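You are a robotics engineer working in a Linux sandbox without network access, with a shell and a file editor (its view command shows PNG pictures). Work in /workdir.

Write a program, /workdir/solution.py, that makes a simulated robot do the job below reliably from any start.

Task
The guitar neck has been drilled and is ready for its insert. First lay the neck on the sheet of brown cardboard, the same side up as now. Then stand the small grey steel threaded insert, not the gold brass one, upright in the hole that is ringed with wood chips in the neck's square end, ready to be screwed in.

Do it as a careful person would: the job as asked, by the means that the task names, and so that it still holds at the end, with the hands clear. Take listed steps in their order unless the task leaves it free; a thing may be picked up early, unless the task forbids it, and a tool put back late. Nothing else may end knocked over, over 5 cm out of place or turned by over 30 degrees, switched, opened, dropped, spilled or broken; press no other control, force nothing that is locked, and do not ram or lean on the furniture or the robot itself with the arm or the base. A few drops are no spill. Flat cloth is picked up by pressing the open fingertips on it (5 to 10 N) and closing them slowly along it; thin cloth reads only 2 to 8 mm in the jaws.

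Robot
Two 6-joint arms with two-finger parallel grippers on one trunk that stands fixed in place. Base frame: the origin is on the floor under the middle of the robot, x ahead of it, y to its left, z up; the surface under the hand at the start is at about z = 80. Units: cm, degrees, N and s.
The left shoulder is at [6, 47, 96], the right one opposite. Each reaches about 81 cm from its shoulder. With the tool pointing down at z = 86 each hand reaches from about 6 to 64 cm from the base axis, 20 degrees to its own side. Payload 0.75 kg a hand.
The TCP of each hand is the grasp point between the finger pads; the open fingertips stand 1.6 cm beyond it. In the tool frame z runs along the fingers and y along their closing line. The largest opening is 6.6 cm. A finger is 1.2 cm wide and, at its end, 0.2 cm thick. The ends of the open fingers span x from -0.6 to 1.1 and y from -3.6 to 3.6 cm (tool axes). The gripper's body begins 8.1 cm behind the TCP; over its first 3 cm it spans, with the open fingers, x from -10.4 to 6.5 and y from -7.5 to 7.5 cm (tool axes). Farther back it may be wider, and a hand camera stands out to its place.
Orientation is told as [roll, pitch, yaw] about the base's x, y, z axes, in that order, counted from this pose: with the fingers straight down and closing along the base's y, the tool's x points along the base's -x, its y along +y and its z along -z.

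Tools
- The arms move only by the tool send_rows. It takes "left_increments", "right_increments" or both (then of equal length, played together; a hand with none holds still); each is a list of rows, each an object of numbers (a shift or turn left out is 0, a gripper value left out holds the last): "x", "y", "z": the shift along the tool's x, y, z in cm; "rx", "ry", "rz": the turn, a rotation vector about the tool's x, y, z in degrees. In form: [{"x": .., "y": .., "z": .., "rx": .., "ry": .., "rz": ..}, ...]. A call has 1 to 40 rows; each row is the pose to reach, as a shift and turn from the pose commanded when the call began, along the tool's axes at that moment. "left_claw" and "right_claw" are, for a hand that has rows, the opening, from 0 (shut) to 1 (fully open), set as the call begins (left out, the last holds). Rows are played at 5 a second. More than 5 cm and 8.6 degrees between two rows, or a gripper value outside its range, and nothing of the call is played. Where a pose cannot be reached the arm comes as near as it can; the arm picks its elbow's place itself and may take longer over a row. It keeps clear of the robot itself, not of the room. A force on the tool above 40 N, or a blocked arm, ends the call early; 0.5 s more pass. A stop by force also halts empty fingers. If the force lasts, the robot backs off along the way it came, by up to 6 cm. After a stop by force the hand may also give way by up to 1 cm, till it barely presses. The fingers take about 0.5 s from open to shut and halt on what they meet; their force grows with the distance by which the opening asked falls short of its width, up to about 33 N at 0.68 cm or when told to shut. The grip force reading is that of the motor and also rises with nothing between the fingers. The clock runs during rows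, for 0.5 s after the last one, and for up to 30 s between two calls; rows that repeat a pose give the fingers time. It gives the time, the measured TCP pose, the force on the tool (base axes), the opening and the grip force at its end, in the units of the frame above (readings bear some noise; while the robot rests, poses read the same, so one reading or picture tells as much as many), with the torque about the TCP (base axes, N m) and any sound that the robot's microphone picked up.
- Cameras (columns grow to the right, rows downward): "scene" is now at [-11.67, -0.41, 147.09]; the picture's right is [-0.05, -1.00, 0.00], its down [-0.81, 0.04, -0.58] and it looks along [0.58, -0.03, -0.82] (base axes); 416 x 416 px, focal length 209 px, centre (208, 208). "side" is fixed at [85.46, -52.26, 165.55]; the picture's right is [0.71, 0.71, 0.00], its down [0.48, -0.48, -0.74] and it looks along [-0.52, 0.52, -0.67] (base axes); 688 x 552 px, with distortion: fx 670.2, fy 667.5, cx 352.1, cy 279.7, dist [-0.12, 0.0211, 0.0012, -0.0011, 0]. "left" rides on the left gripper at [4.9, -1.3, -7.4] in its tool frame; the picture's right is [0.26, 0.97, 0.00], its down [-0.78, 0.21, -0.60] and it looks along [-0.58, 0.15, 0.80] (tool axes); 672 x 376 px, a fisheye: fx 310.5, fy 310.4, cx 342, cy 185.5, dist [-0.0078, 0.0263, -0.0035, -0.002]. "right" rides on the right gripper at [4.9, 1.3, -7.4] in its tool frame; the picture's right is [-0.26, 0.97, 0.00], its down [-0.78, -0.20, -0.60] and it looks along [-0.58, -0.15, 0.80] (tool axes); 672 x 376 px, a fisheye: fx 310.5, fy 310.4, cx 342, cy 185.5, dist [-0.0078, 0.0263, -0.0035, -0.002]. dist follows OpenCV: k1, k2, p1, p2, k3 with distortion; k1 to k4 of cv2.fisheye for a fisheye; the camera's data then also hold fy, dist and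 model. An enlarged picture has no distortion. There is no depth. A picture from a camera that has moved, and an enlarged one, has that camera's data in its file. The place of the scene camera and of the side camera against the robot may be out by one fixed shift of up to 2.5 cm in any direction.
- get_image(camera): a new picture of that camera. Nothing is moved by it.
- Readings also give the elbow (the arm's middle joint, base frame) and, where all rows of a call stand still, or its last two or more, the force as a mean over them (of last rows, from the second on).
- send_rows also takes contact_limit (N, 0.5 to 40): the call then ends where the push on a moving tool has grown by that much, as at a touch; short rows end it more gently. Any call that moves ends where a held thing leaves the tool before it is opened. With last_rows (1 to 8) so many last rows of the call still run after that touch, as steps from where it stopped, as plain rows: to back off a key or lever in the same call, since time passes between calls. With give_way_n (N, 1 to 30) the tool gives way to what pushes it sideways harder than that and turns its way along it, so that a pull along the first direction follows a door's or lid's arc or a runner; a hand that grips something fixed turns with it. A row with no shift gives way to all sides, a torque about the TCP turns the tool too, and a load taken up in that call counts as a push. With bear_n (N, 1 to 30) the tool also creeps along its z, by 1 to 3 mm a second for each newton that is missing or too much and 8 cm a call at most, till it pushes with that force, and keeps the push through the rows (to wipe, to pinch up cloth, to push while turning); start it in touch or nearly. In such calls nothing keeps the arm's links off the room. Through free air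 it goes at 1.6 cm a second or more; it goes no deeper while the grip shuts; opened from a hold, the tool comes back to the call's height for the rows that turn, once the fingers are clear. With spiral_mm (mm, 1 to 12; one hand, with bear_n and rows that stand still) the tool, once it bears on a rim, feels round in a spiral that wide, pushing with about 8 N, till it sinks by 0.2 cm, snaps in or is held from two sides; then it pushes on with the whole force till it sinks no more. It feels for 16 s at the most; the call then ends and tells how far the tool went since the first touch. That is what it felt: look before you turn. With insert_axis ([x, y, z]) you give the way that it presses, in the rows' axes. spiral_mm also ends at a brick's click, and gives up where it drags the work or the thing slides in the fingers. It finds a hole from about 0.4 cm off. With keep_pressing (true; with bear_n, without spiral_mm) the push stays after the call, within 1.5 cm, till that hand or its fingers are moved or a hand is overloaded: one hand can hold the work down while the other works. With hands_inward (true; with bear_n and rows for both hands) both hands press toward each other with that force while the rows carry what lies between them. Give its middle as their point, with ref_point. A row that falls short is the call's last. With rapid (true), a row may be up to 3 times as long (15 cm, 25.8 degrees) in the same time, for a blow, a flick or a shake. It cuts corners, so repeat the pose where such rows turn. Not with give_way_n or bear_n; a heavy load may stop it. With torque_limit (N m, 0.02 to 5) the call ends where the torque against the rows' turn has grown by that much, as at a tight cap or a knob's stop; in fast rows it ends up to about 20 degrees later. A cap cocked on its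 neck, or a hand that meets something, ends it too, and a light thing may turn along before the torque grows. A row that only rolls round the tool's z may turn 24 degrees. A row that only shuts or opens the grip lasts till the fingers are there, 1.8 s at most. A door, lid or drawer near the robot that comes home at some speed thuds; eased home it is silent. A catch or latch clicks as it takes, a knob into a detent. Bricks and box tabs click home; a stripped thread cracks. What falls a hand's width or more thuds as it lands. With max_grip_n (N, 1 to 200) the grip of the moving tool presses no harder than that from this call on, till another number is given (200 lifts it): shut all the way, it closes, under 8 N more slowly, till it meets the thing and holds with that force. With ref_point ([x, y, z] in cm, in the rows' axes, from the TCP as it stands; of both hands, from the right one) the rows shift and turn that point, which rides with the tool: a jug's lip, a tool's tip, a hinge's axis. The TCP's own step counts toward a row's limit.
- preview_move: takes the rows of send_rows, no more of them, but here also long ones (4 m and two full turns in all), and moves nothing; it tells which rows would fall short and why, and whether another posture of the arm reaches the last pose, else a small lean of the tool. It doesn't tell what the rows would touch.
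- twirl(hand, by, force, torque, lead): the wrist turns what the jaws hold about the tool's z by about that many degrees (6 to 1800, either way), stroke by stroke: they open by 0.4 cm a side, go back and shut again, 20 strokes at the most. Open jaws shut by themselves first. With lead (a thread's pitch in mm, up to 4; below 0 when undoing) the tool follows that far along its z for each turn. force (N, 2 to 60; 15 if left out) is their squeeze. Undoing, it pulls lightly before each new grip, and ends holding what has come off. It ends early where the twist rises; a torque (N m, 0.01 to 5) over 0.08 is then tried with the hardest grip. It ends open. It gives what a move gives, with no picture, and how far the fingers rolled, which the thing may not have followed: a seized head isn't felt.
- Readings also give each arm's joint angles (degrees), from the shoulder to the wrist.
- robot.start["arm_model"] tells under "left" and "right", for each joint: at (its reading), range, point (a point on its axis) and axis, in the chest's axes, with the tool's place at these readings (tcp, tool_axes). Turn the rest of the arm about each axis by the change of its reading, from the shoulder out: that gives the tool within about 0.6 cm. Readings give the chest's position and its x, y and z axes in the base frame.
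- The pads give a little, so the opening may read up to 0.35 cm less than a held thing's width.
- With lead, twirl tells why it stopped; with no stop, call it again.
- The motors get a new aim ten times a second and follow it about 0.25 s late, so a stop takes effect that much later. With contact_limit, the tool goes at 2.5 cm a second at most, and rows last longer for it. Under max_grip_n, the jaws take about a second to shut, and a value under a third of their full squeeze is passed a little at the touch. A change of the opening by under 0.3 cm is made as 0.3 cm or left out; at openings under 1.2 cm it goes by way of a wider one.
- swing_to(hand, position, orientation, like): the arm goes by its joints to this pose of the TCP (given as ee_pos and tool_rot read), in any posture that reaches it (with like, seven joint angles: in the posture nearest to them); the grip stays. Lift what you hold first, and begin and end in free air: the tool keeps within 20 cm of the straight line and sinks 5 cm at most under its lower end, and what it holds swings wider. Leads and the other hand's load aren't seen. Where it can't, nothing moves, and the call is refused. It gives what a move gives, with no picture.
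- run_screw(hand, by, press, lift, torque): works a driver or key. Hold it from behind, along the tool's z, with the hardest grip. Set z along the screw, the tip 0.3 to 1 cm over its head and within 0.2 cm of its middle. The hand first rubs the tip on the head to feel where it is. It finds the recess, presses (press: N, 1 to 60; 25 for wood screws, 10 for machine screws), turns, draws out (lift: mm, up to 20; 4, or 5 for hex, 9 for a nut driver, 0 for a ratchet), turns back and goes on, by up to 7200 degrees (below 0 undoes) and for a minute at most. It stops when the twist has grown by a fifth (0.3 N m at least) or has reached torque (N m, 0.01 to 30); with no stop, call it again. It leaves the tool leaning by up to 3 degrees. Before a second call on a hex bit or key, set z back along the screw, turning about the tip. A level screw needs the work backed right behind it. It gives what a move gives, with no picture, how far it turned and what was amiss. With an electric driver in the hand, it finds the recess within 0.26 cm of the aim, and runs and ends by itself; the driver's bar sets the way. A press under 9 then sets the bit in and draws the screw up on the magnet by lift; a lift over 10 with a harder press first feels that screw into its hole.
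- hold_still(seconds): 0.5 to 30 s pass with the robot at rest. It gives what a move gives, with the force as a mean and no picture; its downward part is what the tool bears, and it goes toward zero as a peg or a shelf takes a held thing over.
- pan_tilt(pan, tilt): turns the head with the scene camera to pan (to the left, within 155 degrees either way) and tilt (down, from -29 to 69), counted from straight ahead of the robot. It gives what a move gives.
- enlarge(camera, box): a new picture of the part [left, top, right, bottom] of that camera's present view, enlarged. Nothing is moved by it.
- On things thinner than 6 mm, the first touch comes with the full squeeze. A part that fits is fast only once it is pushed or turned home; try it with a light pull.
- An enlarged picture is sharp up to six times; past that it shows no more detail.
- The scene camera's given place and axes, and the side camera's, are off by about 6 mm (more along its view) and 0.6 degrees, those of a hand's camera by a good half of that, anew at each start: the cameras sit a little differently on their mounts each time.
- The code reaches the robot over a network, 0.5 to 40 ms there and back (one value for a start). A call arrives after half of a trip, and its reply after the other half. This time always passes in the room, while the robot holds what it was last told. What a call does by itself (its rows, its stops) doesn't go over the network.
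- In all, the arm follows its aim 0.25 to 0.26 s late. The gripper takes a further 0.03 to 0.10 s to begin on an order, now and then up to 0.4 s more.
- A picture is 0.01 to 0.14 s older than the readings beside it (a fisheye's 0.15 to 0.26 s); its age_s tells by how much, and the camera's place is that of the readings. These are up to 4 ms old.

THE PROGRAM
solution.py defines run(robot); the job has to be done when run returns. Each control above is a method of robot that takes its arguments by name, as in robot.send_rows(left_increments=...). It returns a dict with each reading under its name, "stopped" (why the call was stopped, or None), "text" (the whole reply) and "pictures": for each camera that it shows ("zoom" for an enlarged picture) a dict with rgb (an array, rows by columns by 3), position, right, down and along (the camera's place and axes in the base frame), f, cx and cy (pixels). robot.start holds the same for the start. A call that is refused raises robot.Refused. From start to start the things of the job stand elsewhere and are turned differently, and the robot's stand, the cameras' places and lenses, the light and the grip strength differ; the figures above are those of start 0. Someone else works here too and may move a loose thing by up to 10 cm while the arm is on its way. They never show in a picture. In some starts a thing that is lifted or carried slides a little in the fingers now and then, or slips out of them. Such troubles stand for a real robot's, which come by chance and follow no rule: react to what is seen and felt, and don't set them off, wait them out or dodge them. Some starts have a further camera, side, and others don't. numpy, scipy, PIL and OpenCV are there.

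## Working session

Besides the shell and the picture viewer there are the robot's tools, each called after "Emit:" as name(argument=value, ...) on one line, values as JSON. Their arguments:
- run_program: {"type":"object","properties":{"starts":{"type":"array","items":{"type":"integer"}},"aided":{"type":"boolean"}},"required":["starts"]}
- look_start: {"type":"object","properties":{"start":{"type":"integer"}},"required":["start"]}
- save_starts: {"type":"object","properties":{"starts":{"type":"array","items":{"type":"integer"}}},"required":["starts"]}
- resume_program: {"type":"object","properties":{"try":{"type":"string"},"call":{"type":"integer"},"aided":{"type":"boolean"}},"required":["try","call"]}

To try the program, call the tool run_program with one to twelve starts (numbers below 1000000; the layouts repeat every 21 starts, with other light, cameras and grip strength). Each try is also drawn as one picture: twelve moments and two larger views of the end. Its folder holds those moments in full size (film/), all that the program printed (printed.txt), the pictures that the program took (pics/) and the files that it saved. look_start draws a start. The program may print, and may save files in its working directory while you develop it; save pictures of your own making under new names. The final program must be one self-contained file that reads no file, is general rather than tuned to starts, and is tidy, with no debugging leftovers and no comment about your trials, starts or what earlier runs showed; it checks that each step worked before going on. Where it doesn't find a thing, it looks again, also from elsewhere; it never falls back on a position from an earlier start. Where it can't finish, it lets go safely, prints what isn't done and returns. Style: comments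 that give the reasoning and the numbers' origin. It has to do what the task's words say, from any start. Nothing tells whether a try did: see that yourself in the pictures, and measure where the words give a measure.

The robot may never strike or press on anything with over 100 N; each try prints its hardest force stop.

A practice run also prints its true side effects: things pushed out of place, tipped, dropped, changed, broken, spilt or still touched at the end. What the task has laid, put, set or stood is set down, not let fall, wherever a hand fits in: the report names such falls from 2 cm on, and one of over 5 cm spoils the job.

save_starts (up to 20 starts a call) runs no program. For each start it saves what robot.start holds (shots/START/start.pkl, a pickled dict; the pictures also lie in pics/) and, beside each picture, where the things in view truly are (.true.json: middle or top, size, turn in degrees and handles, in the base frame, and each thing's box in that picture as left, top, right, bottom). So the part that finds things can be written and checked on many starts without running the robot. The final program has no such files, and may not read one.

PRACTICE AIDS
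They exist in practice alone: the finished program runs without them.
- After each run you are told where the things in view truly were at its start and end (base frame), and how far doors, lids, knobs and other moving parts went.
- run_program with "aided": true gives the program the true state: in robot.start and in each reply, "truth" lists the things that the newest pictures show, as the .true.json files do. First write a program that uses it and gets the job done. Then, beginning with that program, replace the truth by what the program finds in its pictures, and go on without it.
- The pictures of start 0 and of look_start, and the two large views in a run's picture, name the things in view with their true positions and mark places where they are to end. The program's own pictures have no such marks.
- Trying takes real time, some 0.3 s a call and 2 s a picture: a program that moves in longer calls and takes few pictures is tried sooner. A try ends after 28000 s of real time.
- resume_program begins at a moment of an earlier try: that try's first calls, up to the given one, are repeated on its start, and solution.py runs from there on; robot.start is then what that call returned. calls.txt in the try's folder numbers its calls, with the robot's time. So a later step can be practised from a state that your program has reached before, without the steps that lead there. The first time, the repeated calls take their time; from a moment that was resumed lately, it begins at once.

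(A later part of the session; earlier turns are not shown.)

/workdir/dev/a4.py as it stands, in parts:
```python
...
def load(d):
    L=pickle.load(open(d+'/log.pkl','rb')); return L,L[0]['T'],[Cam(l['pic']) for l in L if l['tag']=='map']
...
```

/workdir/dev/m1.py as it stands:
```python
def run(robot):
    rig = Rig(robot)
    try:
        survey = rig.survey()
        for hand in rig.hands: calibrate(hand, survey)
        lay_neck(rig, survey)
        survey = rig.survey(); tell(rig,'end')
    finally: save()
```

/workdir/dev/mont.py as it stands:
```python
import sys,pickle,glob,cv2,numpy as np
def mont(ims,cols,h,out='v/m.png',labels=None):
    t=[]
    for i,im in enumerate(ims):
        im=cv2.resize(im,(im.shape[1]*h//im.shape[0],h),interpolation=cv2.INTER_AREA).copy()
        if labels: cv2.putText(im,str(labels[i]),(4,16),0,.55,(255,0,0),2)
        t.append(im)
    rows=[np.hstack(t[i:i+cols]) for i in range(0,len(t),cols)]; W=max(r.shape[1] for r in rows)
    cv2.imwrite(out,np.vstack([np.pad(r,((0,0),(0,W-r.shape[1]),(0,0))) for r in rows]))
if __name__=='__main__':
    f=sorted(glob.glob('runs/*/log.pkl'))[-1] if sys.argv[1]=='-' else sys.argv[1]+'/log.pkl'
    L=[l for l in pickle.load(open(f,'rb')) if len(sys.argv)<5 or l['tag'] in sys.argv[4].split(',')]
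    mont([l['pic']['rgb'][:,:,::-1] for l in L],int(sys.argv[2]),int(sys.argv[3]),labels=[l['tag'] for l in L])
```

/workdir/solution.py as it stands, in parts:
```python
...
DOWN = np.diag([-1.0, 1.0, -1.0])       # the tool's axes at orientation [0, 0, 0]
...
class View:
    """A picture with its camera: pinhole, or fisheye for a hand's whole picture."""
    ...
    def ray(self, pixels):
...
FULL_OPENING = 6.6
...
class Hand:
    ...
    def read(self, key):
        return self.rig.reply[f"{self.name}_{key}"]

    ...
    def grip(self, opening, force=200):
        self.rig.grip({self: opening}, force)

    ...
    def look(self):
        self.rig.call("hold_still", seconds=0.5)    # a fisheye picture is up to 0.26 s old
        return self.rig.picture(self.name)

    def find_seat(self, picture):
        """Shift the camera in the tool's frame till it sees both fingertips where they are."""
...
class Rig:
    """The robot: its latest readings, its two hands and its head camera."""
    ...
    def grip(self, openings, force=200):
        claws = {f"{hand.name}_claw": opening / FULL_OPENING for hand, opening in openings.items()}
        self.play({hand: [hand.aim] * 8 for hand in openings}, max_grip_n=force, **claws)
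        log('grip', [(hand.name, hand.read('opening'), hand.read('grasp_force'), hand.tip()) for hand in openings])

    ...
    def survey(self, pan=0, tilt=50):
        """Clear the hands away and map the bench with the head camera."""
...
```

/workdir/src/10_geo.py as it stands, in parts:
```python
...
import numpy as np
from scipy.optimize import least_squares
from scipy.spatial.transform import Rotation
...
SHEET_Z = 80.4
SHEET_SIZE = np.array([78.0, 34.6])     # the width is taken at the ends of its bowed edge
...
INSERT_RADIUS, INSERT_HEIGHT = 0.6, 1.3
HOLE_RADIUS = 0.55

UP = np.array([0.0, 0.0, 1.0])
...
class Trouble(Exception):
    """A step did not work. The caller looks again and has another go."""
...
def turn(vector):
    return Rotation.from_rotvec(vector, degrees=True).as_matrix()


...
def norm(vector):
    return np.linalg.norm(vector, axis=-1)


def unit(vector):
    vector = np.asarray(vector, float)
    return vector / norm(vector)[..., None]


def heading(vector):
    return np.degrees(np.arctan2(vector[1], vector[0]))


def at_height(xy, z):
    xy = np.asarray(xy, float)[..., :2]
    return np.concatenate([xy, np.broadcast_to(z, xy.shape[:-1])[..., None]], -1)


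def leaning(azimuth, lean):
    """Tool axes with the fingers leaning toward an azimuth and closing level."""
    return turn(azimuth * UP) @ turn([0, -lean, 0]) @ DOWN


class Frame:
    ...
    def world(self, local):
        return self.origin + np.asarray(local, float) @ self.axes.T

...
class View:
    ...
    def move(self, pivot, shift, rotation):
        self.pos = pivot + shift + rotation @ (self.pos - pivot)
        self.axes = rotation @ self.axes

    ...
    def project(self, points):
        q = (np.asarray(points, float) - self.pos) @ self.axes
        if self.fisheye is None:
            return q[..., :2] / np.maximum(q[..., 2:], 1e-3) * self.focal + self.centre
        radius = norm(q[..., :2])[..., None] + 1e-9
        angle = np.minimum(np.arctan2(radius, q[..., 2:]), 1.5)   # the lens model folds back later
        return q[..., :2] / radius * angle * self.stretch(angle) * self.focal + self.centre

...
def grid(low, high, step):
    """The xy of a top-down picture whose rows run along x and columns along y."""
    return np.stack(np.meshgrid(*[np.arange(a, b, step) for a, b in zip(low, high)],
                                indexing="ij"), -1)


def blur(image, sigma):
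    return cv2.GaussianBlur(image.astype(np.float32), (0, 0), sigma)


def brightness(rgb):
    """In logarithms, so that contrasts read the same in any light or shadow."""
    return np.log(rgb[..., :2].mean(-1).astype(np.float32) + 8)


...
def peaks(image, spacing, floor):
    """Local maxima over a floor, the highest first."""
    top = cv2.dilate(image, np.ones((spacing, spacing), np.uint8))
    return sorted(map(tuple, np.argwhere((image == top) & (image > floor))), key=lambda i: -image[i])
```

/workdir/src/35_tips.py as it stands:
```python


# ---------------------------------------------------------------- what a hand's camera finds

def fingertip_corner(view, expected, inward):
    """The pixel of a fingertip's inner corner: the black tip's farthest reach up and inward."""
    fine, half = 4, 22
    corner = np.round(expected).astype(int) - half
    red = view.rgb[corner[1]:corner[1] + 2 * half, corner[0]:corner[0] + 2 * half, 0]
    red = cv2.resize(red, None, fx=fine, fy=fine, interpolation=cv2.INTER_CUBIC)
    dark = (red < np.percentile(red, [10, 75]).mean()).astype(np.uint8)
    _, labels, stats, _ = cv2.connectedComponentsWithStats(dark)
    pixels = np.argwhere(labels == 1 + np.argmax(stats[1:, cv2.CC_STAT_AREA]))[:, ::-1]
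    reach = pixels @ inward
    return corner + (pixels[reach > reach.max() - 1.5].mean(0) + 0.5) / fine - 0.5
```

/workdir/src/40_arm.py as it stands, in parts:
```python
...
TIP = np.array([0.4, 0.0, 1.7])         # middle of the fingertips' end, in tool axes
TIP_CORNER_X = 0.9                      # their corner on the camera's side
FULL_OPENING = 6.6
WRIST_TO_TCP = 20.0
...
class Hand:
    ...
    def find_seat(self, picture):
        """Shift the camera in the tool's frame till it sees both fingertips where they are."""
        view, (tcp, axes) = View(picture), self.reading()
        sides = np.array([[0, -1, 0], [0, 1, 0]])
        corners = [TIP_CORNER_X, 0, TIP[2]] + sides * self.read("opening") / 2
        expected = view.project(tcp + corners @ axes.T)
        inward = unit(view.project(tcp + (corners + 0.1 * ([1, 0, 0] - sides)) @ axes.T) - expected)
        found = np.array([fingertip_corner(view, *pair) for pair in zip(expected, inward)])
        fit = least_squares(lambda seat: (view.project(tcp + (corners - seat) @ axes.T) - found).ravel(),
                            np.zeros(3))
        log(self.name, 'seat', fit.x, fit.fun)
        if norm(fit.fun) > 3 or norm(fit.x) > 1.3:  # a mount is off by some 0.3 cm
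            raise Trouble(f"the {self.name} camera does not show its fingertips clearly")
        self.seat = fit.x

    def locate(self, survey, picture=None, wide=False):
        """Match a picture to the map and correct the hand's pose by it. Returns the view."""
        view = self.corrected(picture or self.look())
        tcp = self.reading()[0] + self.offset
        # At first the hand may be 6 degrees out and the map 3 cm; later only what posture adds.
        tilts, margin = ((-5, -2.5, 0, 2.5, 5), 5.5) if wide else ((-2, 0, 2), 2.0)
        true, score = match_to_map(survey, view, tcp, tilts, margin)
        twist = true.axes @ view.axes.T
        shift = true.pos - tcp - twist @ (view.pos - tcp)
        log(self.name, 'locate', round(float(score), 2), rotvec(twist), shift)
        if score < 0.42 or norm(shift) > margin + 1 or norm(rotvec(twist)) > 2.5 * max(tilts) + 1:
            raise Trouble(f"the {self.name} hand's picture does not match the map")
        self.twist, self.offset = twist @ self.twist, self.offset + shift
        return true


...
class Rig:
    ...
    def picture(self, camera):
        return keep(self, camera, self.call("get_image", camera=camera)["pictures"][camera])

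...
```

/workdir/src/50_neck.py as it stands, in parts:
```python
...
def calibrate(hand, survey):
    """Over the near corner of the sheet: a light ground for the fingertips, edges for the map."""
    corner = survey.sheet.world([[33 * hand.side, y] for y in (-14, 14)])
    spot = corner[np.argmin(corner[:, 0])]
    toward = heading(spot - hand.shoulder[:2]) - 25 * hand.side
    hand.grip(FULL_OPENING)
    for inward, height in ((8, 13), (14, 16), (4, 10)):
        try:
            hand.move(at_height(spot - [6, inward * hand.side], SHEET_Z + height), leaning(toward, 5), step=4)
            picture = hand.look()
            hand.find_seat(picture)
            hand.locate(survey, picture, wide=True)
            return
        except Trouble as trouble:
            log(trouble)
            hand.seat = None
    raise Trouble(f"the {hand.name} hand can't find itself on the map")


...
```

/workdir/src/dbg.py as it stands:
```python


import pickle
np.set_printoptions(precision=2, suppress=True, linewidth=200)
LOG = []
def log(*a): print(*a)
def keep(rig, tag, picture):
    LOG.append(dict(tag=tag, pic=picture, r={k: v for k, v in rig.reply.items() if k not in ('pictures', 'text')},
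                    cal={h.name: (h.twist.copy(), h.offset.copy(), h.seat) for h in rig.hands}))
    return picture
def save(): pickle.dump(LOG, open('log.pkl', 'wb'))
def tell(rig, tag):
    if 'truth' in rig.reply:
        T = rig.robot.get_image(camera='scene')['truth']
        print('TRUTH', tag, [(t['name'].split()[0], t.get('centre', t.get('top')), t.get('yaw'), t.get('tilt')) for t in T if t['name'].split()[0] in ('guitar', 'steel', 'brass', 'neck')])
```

Emit:
run_program(starts=[3], aided=true)

```text
start 3: the program crashed; ended at 42 s after 33 calls; force stops 0; side effects: none; picture: runs/021_start3/film.png
truly, at the start (base frame, cm): guitar neck middle [31.5, -18.4, 81.3], turned -90.0 degrees; cardboard sheet middle [55.5, 5.5, 80.2], turned 90.0 degrees; steel threaded insert middle [46.5, -3.5, 81.0], turned 90.0 degrees; neck heel hole top [31.5, 8.0, 80.9], turned -90.0 degrees; brass threaded insert middle [46.5, 6.5, 81.0], turned 90.0 degrees; right bench drawer middle [42.2, -13.0, 67.8], slid to 0.0 (shut 0.0, open 34.0)
truly, at the end (base frame, cm): guitar neck middle [31.5, -18.4, 81.3], turned -90.0 degrees; cardboard sheet middle [55.5, 5.5, 80.2], turned 90.0 degrees; steel threaded insert middle [46.5, -3.5, 81.0], turned 90.0 degrees; neck heel hole top [31.5, 8.0, 80.9], turned -90.0 degrees; brass threaded insert middle [46.5, 6.5, 81.0], turned 90.0 degrees; mahogany trial block middle [35.0, 65.0, 81.4], turned -90.0 degrees; long hex key middle [48.3, 70.0, 81.0], turned -90.0 degrees; plywood board middle [62.6, -55.1, 97.8], turned -90.0 degrees; grip mat middle [63.5, -56.5, 97.2], its own corners [[50.2, -36.0, 97.2], [50.2, -76.1, 97.2], [71.0, -77.3, 97.2], [80.0, -36.0, 97.2]], 100% lying open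; drill press table middle [64.5, -55.6, 95.4], slid to 0.0 (shut 0.0, open 4.0)
truly, parts that move: right bench drawer slides from 0 (shut) to 340 (open) mm: 0 at the start, 0 to 0 on the way, 0 at the end; vise jaw slides from 0 (shut) to 90 (open) mm: 80 at the start, 80 to 80 on the way, 80 at the end; left bench drawer slides from 0 (shut) to 340 (open) mm: 0 at the start, 0 to 0 on the way, 0 at the end; drill press switch turns from -25 (shut) to 25 (open) degrees: -25 at the start, -25 to -25 on the way, -25 at the end; drill chuck turns from 0 (shut) to 360 (open) degrees: 0 at the start, 0 to 0 on the way, 0 at the end; drill press table slides from 0 (shut) to 40 (open) mm: 0 at the start, 0 to 0 on the way, 0 at the end; quill lock lever turns from 0 (shut) to 70 (open) degrees: 70 at the start, 70 to 70 on the way, 70 at the end; drill quill slides from 0 (shut) to 60 (open) mm: 0 at the start, 0 to 0 on the way, 0 at the end
survey neck [30.57  7.22] -89.79567531359776 sheet [54.8  4.6] 90.0 steel [45.66 -4.25] [array([45.66,  5.67]), array([45.66, -4.25])] 1.0224157759597767
grip [('left', 6.6, 0.1, array([ 26.73,  48.  , 107.88]))]
   left at [34.81 29.52 93.51] miss [ 0.01 -0.08  0.11] [-0.08  0.06  0.12] F [-10.0, 7.7, -1.3] 6.6
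left seat [ 0.45 -0.68 -0.55] [ 0.66 -3.24 -0.99  3.51]
the left camera does not show its fingertips clearly
   left at [34.79 23.63 96.5 ] miss [-0.01  0.03  0.1 ] [-0.18 -0.37 -0.26] F [-10.0, 8.3, -4.4] 6.6
left seat [-0.12 -0.13  0.33] [-0.06  0.33  0.1  -0.35]
left locate 0.38 [ 0.45 -2.81 -1.21] [-0.98 -1.38 -0.06]
the left hand's picture does not match the map
   left at [34.9  33.44 90.51] miss [ 0.1  -0.16  0.11] [-0.33 -0.24  0.12] F [12.3, -7.1, -0.6] 6.6
left seat [-0.13 -0.12  0.38] [-0.06  0.33  0.1  -0.36]
left locate 0.55 [ 0.96 -2.2  -1.23] [-0.88 -1.35  0.28]
grip [('right', 6.6, 0.0, array([ 26.68, -47.93, 107.86]))]
   right at [ 34.78 -20.35  93.43] miss [-0.02  0.05  0.03] [ 0.2   0.1  -0.09] F [-10.6, -10.4, -2.0] 6.6
right seat [ 0.02  0.37 -1.38] [ -3.14 -10.42   1.96   9.85]
the right camera does not show its fingertips clearly
   right at [ 34.8  -14.42  96.44] miss [ 0.   -0.02  0.04] [-0.06 -0.08 -0.01] F [-11.2, -13.9, -6.3] 6.6
right seat [-0.16  0.11 -0.82] [ -3.11 -10.33   1.89   9.8 ]
the right camera does not show its fingertips clearly
   right at [ 34.76 -24.29  90.58] miss [-0.04  0.11  0.18] [0.14 0.02 0.1 ] F [13.2, 11.0, 0.5] 6.6
right seat [ 0.35  0.46 -1.47] [-1.11 -3.77  0.72  3.56]
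the right camera does not show its fingertips clearly
Traceback (most recent call last):
  File "solution.py", line 865, in run
    for hand in rig.hands: calibrate(hand, survey)
                           ~~~~~~~~~^^^^^^^^^^^^^^
  File "solution.py", line 814, in calibrate
    raise Trouble(f"the {hand.name} hand can't find itself on the map")
<run_path>.Trouble: the right hand can't find itself on the map
```

```bash
cd /workdir; wc -l src/*.py; python3 dev/mont.py - 3 280 left,right
```

```text
  189 src/10_geo.py
  129 src/20_map.py
   96 src/30_reg.py
   15 src/35_tips.py
  302 src/40_arm.py
  114 src/50_neck.py
   15 src/dbg.py
  860 total
```

View /workdir/v/m.png

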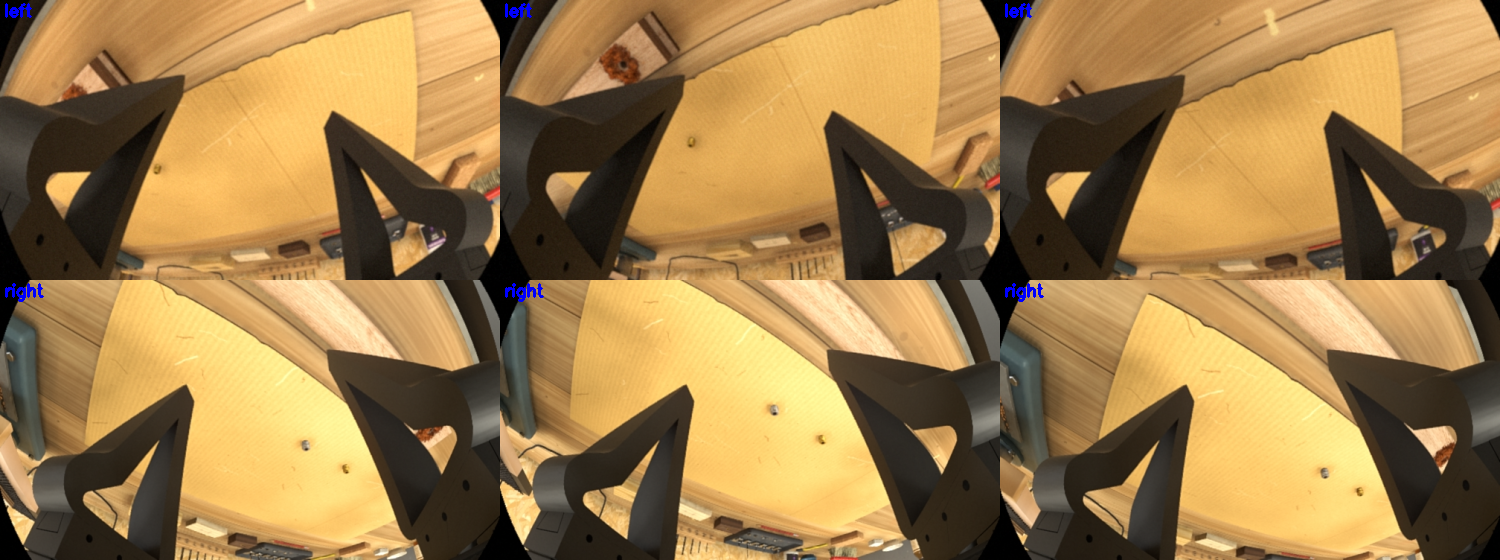

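```bash
cd /workdir; python3 - <<'E'
import sys,pickle; sys.path.insert(0,'dev')
from mont import mont
ims=[];lab=[]
for r in('009','012','014','016'):
    L=pickle.load(open(f'runs/{r}_start3/log.pkl','rb')); print(r,[l['tag'] for l in L])
    x=[l for l in L if l['box'] is not None and l['cam']!='scene']
    x=x[4:8] if r=='009' else x[:: max(1,len(x)//4)][:4]
    ims+=[l['pic']['rgb'][:,:,::-1] for l in x]; lab+=[r+l['tag'] for l in x]
mont(ims,4,380,labels=lab)
E
```

```text
009 ['hover', 'tipL', 'tipR', 'shut', 'half', 'above', 'at', 'held', 'lifted', 'overhole']
012 ['above', 'at', 'held', 'lifted', 'overhole', 'aligned', 'aligned', 'down', 'down', 'down', 'down', 'down', 'down', 'open', 'up']
014 ['(0, 1.2)[ 0.07  1.37 -0.07]', '(0, 0.4)[ 0.03  0.53 -0.24]', '(0, 0.2)[ 0.18  0.32 -0.1 ]', '(0, 0.1)[ 0.03  0.22 -0.21]', '(0, 0)[ 0.04  0.15 -0.23]', '(0, -0.1)[ 0.16  0.01 -0.08]', '(0, -0.2)[ 0.1  -0.11 -0.14]', '(0, -0.4)[ 0.17 -0.39 -0.07]', '(0.1, 0)[ 0.19  0.05 -0.09]', '(0.2, 0)[ 0.25  0.08 -0.09]', '(-0.1, 0)[-0.14  0.21 -0.17]', '(-0.2, 0)[-0.06  0.17 -0.16]']
016 ['lifted', '  above(0, 0.15)', '  touch', '  open', 'lifted', '  above(0, -0.15)', '  touch', '  open', 'lifted', '  above(0.15, 0)', '  touch', '  open', 'lifted', '  above(-0.15, 0)', '  touch', '  open', 'lifted', '  above(0, 0.25)', '  touch', '  open', 'lifted', '  above(0, 0.35)', '  touch', '  open']
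```

View /workdir/v/m.png

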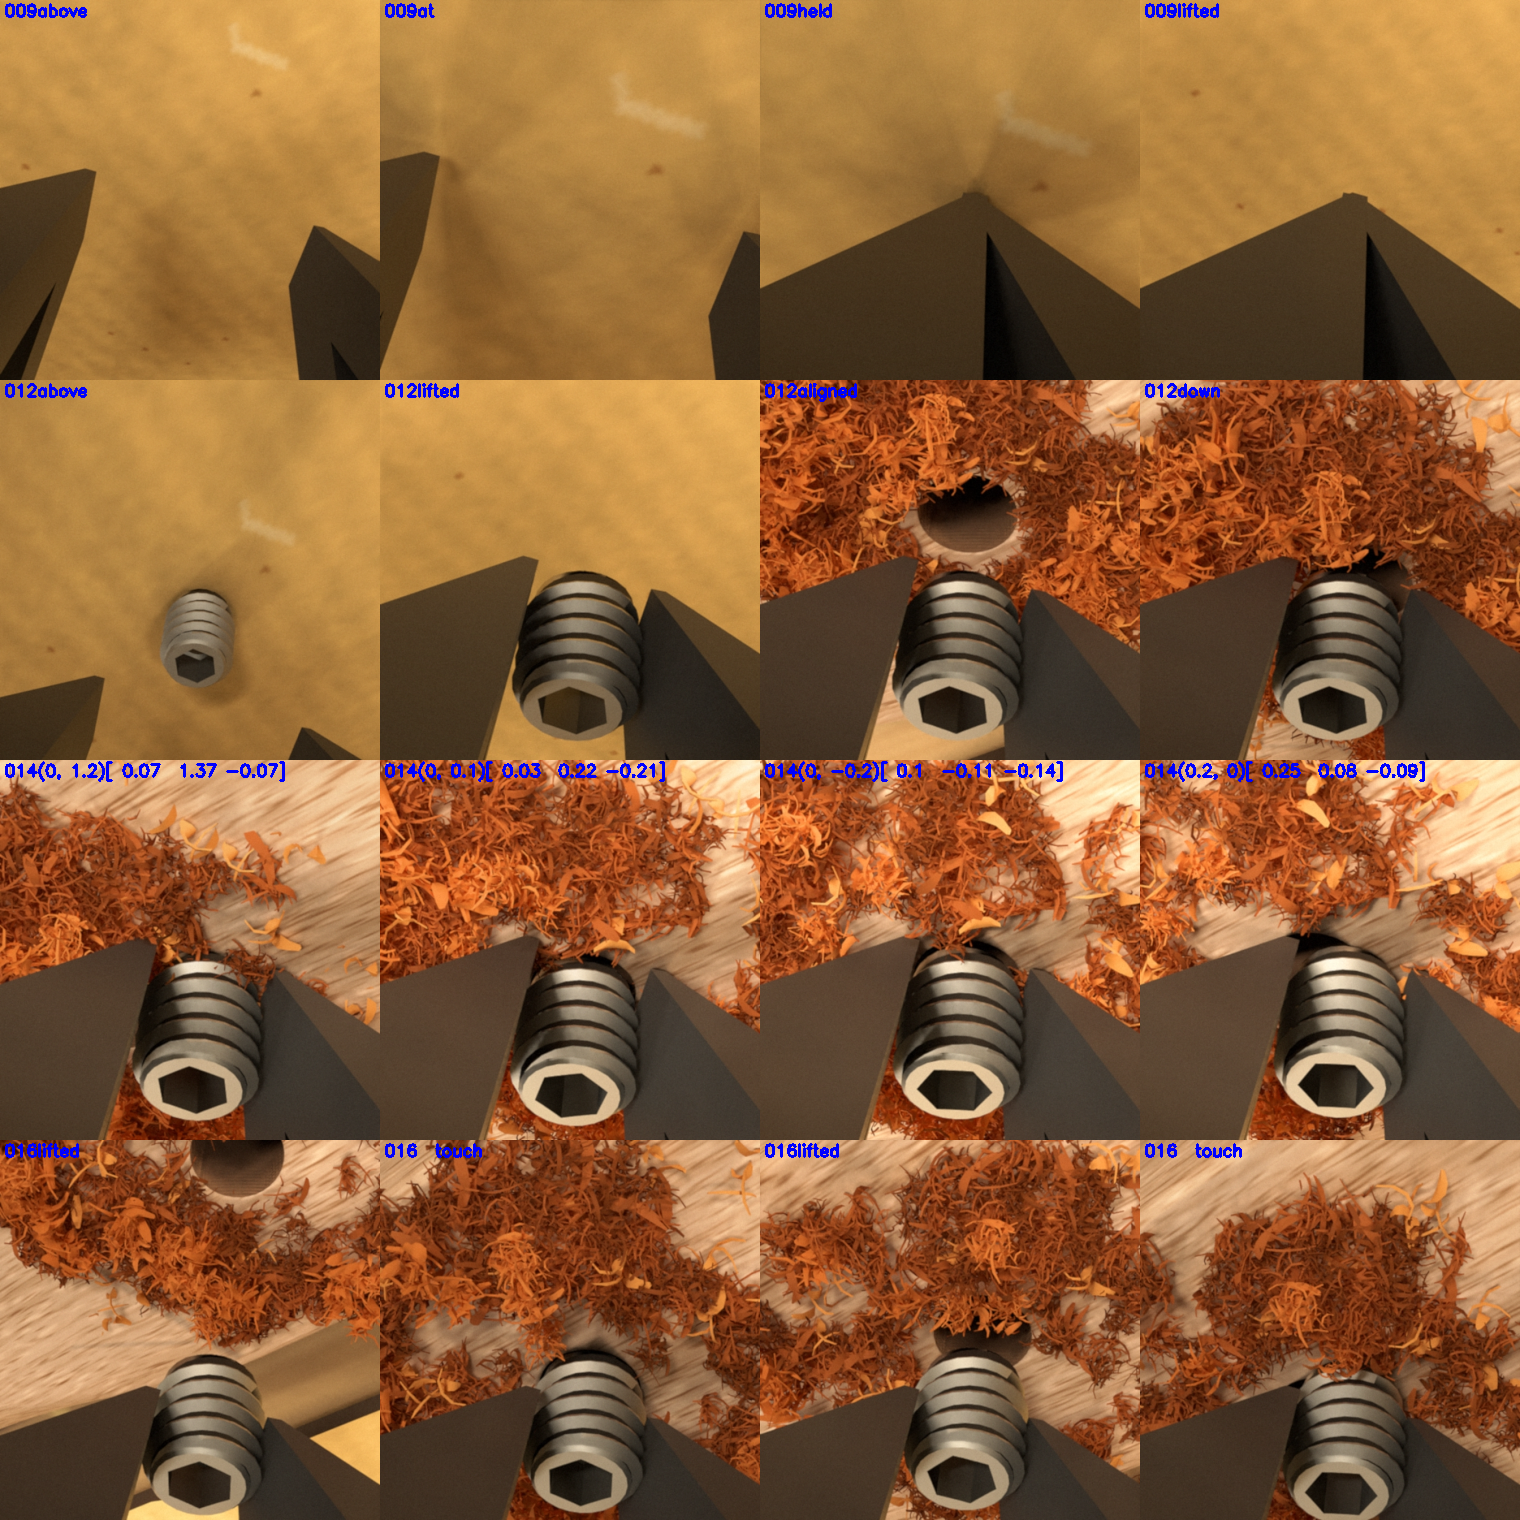

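```bash
cd /workdir; python3 - <<'E'
s=open('src/35_tips.py').read()
s=s.replace("fine, half = 4, 22","fine, half = 4, 28").replace('''    _, labels''','''    # Thin dark lines in the ground that run up to the finger are no part of it.
    solid = cv2.morphologyEx(dark, cv2.MORPH_OPEN, disc(4 * fine))
    dark &= cv2.dilate(solid, disc(2 * fine))
    _, labels''')
open('src/35_tips.py','w').write(s)
s=open('src/10_geo.py').read()
s=s.replace('''def brightness(''','''def disc(radius):
    return cv2.getStructuringElement(cv2.MORPH_ELLIPSE, (2 * radius + 1,) * 2)


def brightness(''')
open('src/10_geo.py','w').write(s)
s=open('src/35_tips.py').read().replace("disc(4 * fine)","disc(2 * fine)"); open('src/35_tips.py','w').write(s)
s=open('src/50_neck.py').read()
a=s.index("    corner = survey.sheet"); b=s.index("            picture = hand.look()")
s=s[:a]+'''    hand.grip(FULL_OPENING)
    for outward, inside, height in ((20, 2, 14), (15, 4, 17), (18, -1, 11)):
        spots = survey.sheet.world([[outward * hand.side, way * (SHEET_SIZE[1] / 2 - inside)] for way in (-1, 1)])
        spot = spots[np.argmin(spots[:, 0])]
        toward = heading(spot - hand.shoulder[:2])
        try:
            hand.move(at_height(spot, SHEET_Z + height), leaning(toward, 0), step=4)
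'''+s[b:]
open('src/50_neck.py','w').write(s)
E
cat > /tmp/x.py <<'E'
import pickle
exec(open('solution.py').read())
L=pickle.load(open('runs/021_start3/log.pkl','rb'))
class R: start=pickle.load(open('shots/3/start.pkl','rb'))
rig=Rig(R)
for l in L:
    if l['tag'] in('left','right'):
        rig.reply=l['r']
        try: getattr(rig,l['tag']).find_seat(l['pic'])
        except Trouble: pass
for s in range(0,11):
    for l in pickle.load(open(f'runs/020_start{s}/log.pkl','rb')):
        if l['tag']=='hover':
            rig.reply=l['r']; print(s,end=' ')
            try: getattr(rig,l['cam']).find_seat(l['pic'])
            except Trouble: pass
E
cat src/[1-5]*.py src/dbg.py dev/m1.py > solution.py; python3 /tmp/x.py | sed 's/  */ /g'
```

```text
left seat [-0.11 -0.17 0.36] [-0.06 0.29 0.09 -0.31]
left seat [-0.69 0.07 0.58] [ -2.22 11.96 3.9 -12.74]
left seat [-0.11 -0.14 0.36] [-0.01 0.06 0.02 -0.07]
right seat [ 0.06 -0.02 -0.43] [-0.13 -0.44 0.08 0.42]
right seat [-0.01 -0.13 -0.2 ] [-0.19 -0.65 0.12 0.62]
right seat [-0.02 -0.09 -0.25] [-0.14 -0.48 0.09 0.46]
0 left seat [-0.9 0.34 0.95] [ -1.77 9.78 3.21 -10.36]
0 left seat [-0.39 0.05 0.49] [-0.08 0.42 0.13 -0.45]
0 right seat [-0.46 -0.1 0.17] [ -5.23 -17.34 3.06 16.37]
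0 right seat [-0.69 -0.44 0.94] [ -4.68 -15.59 2.65 14.83]
1 left seat [-0.54 -0.04 0.87] [-0.11 0.6 0.19 -0.64]
1 left seat [-0.55 -0.01 0.86] [-0.05 0.27 0.09 -0.29]
1 right seat [0.32 0.12 0.02] [-0.28 -1. 0.18 0.93]
1 right seat [0.21 0.13 0.06] [ 0.27 0.97 -0.18 -0.9 ]
2 left seat [ 0.12 -0.11 -1.65] [ -2.42 12.38 3.81 -12.98]
2 left seat [-0.16 0.15 -1. ] [ -2.4 12.6 3.89 -13.16]
3 left seat [-0.18 -0.07 0.34] [-0.04 0.21 0.06 -0.22]
3 left seat [-0.18 -0.09 0.41] [ 0.08 -0.4 -0.13 0.43]
3 right seat [-0.05 -0.13 -0.19] [-0.12 -0.4 0.07 0.38]
3 right seat [-0.14 -0.1 -0.08] [ 0.37 1.28 -0.23 -1.21]
4 left seat [-0.16 -0.02 -0.23] [-0.1 0.51 0.16 -0.54]
4 left seat [-0.18 -0.02 -0.29] [-0.09 0.48 0.15 -0.51]
4 right seat [ 0.09 -0.01 0.19] [-0.03 -0.11 0.02 0.1 ]
4 right seat [ 0.08 -0.03 0.16] [-0.04 -0.14 0.03 0.13]
5 left seat [-0.75 0.14 0.56] [ -1.92 10.44 3.44 -11.07]
5 left seat [-0.86 0.31 0.9 ] [ -1.83 10.19 3.35 -10.76]
5 right seat [-0.18 -0.14 -0.12] [-0.13 -0.45 0.08 0.42]
6 left seat [-0.11 0.12 0.22] [-0.16 0.85 0.26 -0.9 ]
6 right seat [-0.38 -0.46 0.24] [-0.12 -0.42 0.07 0.4 ]
6 right seat [-0.35 -0.47 0.28] [-0.13 -0.44 0.08 0.42]
7 left seat [-0.07 0.08 0.21] [-0.06 0.33 0.1 -0.35]
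7 left seat [-0.03 0.13 0.16] [-0.08 0.41 0.13 -0.44]
7 right seat [ 0.28 0.13 -0.21] [-0.18 -0.63 0.11 0.59]
7 right seat [ 0.28 0.14 -0.24] [-0.17 -0.59 0.11 0.55]
8 left seat [ 0.03 -0.06 0.33] [ 0.02 -0.09 -0.03 0.09]
8 left seat [ 0.04 -0.02 0.31] [ 0.01 -0.03 -0.01 0.03]
8 right seat [-0.12 0.07 0.43] [-0.23 -0.78 0.14 0.73]
8 right seat [-0.12 0.06 0.38] [-0.2 -0.68 0.12 0.64]
9 left seat [ 0.03 -0.01 -0.11] [ 0.01 -0.06 -0.02 0.06]
9 left seat [-0.01 -0. -0.15] [-0. 0.02 0. -0.02]
9 right seat [-1.15 0.36 0.63] [-0.77 -2.26 0.4 2.07]
9 right seat [-1.17 0.12 1.29] [-2.04 -6.11 1.05 5.61]
10 left seat [0.05 0.14 0.12] [-0.05 0.27 0.08 -0.29]
10 left seat [0.05 0.17 0.12] [-0.07 0.35 0.11 -0.38]
10 right seat [ 0.3 0.02 -0.01] [-0.04 -0.16 0.03 0.15]
10 right seat [ 0.32 0.04 -0.04] [-0.02 -0.07 0.01 0.06]
```

```bash
cd /workdir; cat > /tmp/x.py <<'E'
import pickle
exec(open('solution.py').read())
L={l['tag']:l for l in pickle.load(open('runs/009_start3/log.pkl','rb'))}
P={'tipL':[(195,185),(189,277),(178,300),(180,180),(0,198)],'tipR':[(127,152),(85,231),(98,300),(140,155),(300,243)]}
planes=[]
for k,sg in(('tipL',-1),('tipR',1)):
    l=L[k]; v=View(l['pic']); r=l['r']; R=Rotation.from_euler('xyz',r['left_tool_rot'],degrees=True).as_matrix()@DOWN; c=R.T@(v.pos-r['left_ee_pos'])+[-.12,-.13,.35]
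    d=v.ray(np.array(P[k])*672/300)@R; c=c*[1,sg,1]; d=d*[1,sg,1]
    print(k,[c+x*(3.3-c[1])/x[1] for x in d[:3]], c+d[3]*(1.7-c[2])/d[3][2]); n=np.cross(d[3],d[4]); planes.append((n,n@c))
for z in(1.7,0,-1):
    print(z,np.linalg.solve([planes[0][0],planes[1][0],[0,0,1]],[planes[0][1],planes[1][1],z]))
E
python3 /tmp/x.py
```

```text
tipL [array([0.85, 3.3 , 1.87]), array([-0.19,  3.3 ,  1.92]), array([-0.24,  3.3 ,  1.5 ])] [0.94 3.41 1.7 ]
tipR [array([0.92, 3.3 , 1.72]), array([-0.07,  3.3 ,  1.71]), array([-0.29,  3.3 ,  0.79])] [0.94 3.43 1.7 ]
1.7 [0.95 3.4  1.7 ]
0 [1.29 4.11 0.  ]
-1 [ 1.49  4.52 -1.  ]
```

```bash
cd /workdir; cat > src/35_tips.py <<'E'


# ---------------------------------------------------------------- outlines in a hand's picture

class Edges:
    """Rates how well outlines in space lie on the dark-to-light steps of a picture."""

    def __init__(self, view, image, sigma, contrast):
        rows, cols = np.gradient(blur(image, sigma))
        self.view, self.slope = view, np.dstack([cols, rows]) * np.float32(2.5 * sigma / contrast)

    def steps(self, outlines):
        """For each piece of lines that run anticlockwise round something dark: -1 to 1."""
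        uv = self.view.project(outlines)
        middle = ((uv[..., 1:, :] + uv[..., :-1, :]) / 2).astype(np.float32)
        along = unit(np.diff(uv, axis=-2))
        flat = middle.reshape(-1, *middle.shape[-2:])
        slope = cv2.remap(self.slope, flat, None, cv2.INTER_LINEAR).reshape(middle.shape)
        return np.tanh(slope[..., 1] * along[..., 0] - slope[..., 0] * along[..., 1])

    def rate(self, outlines):
        return self.steps(outlines).mean(-1)


def divided(corners, pieces):
    """A line through corners with so many pieces to each side."""
    at = np.linspace(0, len(corners) - 1, (len(corners) - 1) * pieces + 1)
    return np.stack([np.interp(at, range(len(corners)), c) for c in np.transpose(corners)], -1)


def ring(radius, sides, start=0.0):
    angles = np.radians(start + np.linspace(0, 360, sides + 1))
    return radius * np.stack([np.cos(angles), np.sin(angles), 0 * angles], -1)


def climb(rate, start, scales):
    """The nearest best fit, and its rating."""
    simplex = np.vstack([np.zeros(len(start)), np.eye(len(start))])
    fit = minimize(lambda x: -rate(start + x * scales), simplex[0], method="Nelder-Mead",
                   options=dict(initial_simplex=simplex, xatol=0.02, fatol=1e-4))
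    return start + fit.x * scales, -fit.fun


def sight_axes(view, point):
    """Across, across, and along the line of sight to a point, as rows."""
    along = unit(point - view.pos)
    across = unit(np.cross(view.axes[:, 1], along))
    return np.array([across, np.cross(along, across), along])


def shifts_across(view, point, reach, step):
    return grid((-reach, -reach), (reach + 1e-6,) * 2, step).reshape(-1, 2) @ sight_axes(view, point)[:2]


def find_socket(view, guess, reach, upright=True):
    """The insert's top, by its dark hexagon: centre, axis, and how well it fits.

    The hexagon's known size gives its distance, and its foreshortening gives the tilt.
    """
    sight, image = sight_axes(view, guess), brightness(view.rgb)
    scale = view.focal[0] / norm(guess - view.pos)          # pixels to the cm
    rough, fine = Edges(view, image, 0.03 * scale, 0.3), Edges(view, image, 1.2, 0.6)
    hexagon = divided(ring(SOCKET_FLATS / np.sqrt(3), 6), 10)
    shifts = shifts_across(view, guess, reach, 0.03)
    ratings = rough.rate(guess + shifts[:, None] + ring(0.53 * SOCKET_FLATS, 18)).astype(np.float32)
    side, best = int(round(len(shifts) ** 0.5)), (None, -1)

    def outline(x):
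        return guess + x[:3] @ sight + hexagon @ (turn([x[4], x[5], 0]) @ turn(x[3] * UP)).T

    for row, col in peaks(ratings.reshape(side, side), 7, -1)[:3]:
        tries = [np.r_[sight @ shifts[row * side + col], angle, 0, 0] for angle in range(0, 60, 6)]
        x = max(tries, key=lambda x: rough.rate(outline(x)))
        scales = np.array([0.02, 0.02, 0.4, 4, 3, 3])
        for edges in (rough, Edges(view, image, 0.012 * scale, 0.4), fine):
            x, rating = climb(lambda x: edges.rate(outline(x)), x, scales)
            scales = scales / 2
        if rating > best[1]:
            best = (x, rating)
    x = best[0]
    return guess + x[:3] @ sight, turn([x[4], x[5], 0]) @ UP, best[1]


def find_hole(view, guess, reach):
    """The middle of the hole's mouth, by its rim. Only bare wood is bright in blue, not chips."""
    sight, scale = sight_axes(view, guess), view.focal[0] / norm(guess - view.pos)
    blue, rim = np.log(view.rgb[..., 2] + np.float32(25)), ring(HOLE_RADIUS, 72)
    rough = Edges(view, blue, 0.03 * scale, 0.4)
    shifts = shifts_across(view, guess, reach, 0.03)
    x = sight @ shifts[np.argmax(rough.rate(guess + shifts[:, None] + rim[::2]))]
    scales = np.array([0.02, 0.02, 0.3])
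    for edges in (rough, Edges(view, blue, 0.012 * scale, 0.5), Edges(view, blue, 1.2, 0.6)):
        x, rating = climb(lambda x: edges.rate(guess + x @ sight + rim), x, scales)
        scales = scales / 2
    return guess + x @ sight, rating
E
python3 - <<'E'
s=open('/workdir/src/10_geo.py').read()
s=s.replace("import least_squares","import least_squares, minimize").replace("HOLE_RADIUS = 0.55","SOCKET_FLATS = 0.6                      # the hexagon in the insert's top, across its flats\nHOLE_RADIUS = 0.55")
open('/workdir/src/10_geo.py','w').write(s)
s=open('/workdir/src/40_arm.py').read()
s=s.replace("TIP_CORNER_X = 0.9                      # their corner on the camera's side\n","""# One fingertip's outline as its camera sees it, with y counted from the pad's face.
TIP_OUTLINE = np.array([[-0.32, 0, 0.7], [-0.1, 0, 1.7], [0.92, 0, 1.7], [0.95, 0.11, 1.7], [1.29, 0.81, 0]])
""")
a=s.index("        sides = np.array([[0, -1"); b=s.index("    def locate")
s=s[:a]+'''        edges = Edges(view, brightness(view.rgb), 1.0, 0.8)
        outline = divided(TIP_OUTLINE + [0, self.read("opening") / 2, 0], 8)
        fingers = np.array([outline[::-1], outline * [1, -1, 1]])

        def rate(seats):
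            return edges.rate(tcp + (fingers - seats[..., None, None, :]) @ axes.T).min(-1)

        # A mount is off by some 0.3 cm; 1 cm covers it.
        layers = [at_height(grid((-1, -1), (1, 1), 0.04).reshape(-1, 2), z) for z in np.arange(-1.2, 1.21, 0.1)]
        seat = max((seats[np.argmax(rate(seats))] for seats in layers), key=rate)
        seat, rating = climb(rate, seat, np.array([0.02, 0.02, 0.05]))
        log(self.name, 'seat', seat, round(float(rating), 2))
        if rating < 0.5:
            raise Trouble(f"the {self.name} camera does not show its fingertips clearly")
        self.seat = seat

'''+s[b:]
open('/workdir/src/40_arm.py','w').write(s)
E
cat > /tmp/x.py <<'E'
import pickle,time
exec(open('solution.py').read())
L=pickle.load(open('runs/021_start3/log.pkl','rb'))
class R: start=pickle.load(open('shots/3/start.pkl','rb'))
rig=Rig(R); t=time.time()
for l in L:
    if l['tag'] in('left','right'):
        rig.reply=l['r']
        try: getattr(rig,l['tag']).find_seat(l['pic'])
        except Trouble: pass
print(time.time()-t)
for s in (0,2,5,9):
    for l in pickle.load(open(f'runs/020_start{s}/log.pkl','rb')):
        if l['tag']=='hover':
            rig.reply=l['r']; print(s,end=' ')
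            try: getattr(rig,l['cam']).find_seat(l['pic'])
            except Trouble: pass
E
cat src/[1-5]*.py src/dbg.py dev/m1.py > solution.py; python3 /tmp/x.py | sed 's/  */ /g'
```

```text
left seat [-0.06 -0.15 0.29] 0.57
left seat [-0.08 -0.12 0.3 ] 0.54
left seat [-0.11 -0.15 0.41] 0.55
right seat [ 0. -0.14 -0.3 ] 0.59
right seat [ 0.02 -0.15 -0.27] 0.61
right seat [ 0.01 -0.12 -0.31] 0.58
3.22566819190979
0 left seat [-0.29 0.07 0.4 ] 0.52
0 left seat [-0.32 0.07 0.35] 0.45
0 right seat [ 0.5 0.21 -0.31] 0.45
0 right seat [ 0.55 0.24 -0.37] 0.37
2 left seat [ 0.15 -0.28 0.16] 0.35
2 left seat [0.85 0.01 0.49] 0.22
5 left seat [-0.15 -0.05 0.11] 0.41
5 left seat [-0.17 -0.06 0.18] 0.57
5 right seat [-0.16 -0.15 -0.17] 0.64
9 left seat [ 0.09 0. -0.2 ] 0.55
9 left seat [ 0.05 0. -0.21] 0.64
9 right seat [ 0.49 -0.14 0.36] 0.38
9 right seat [ 0.47 -0.12 0.38] 0.54
```

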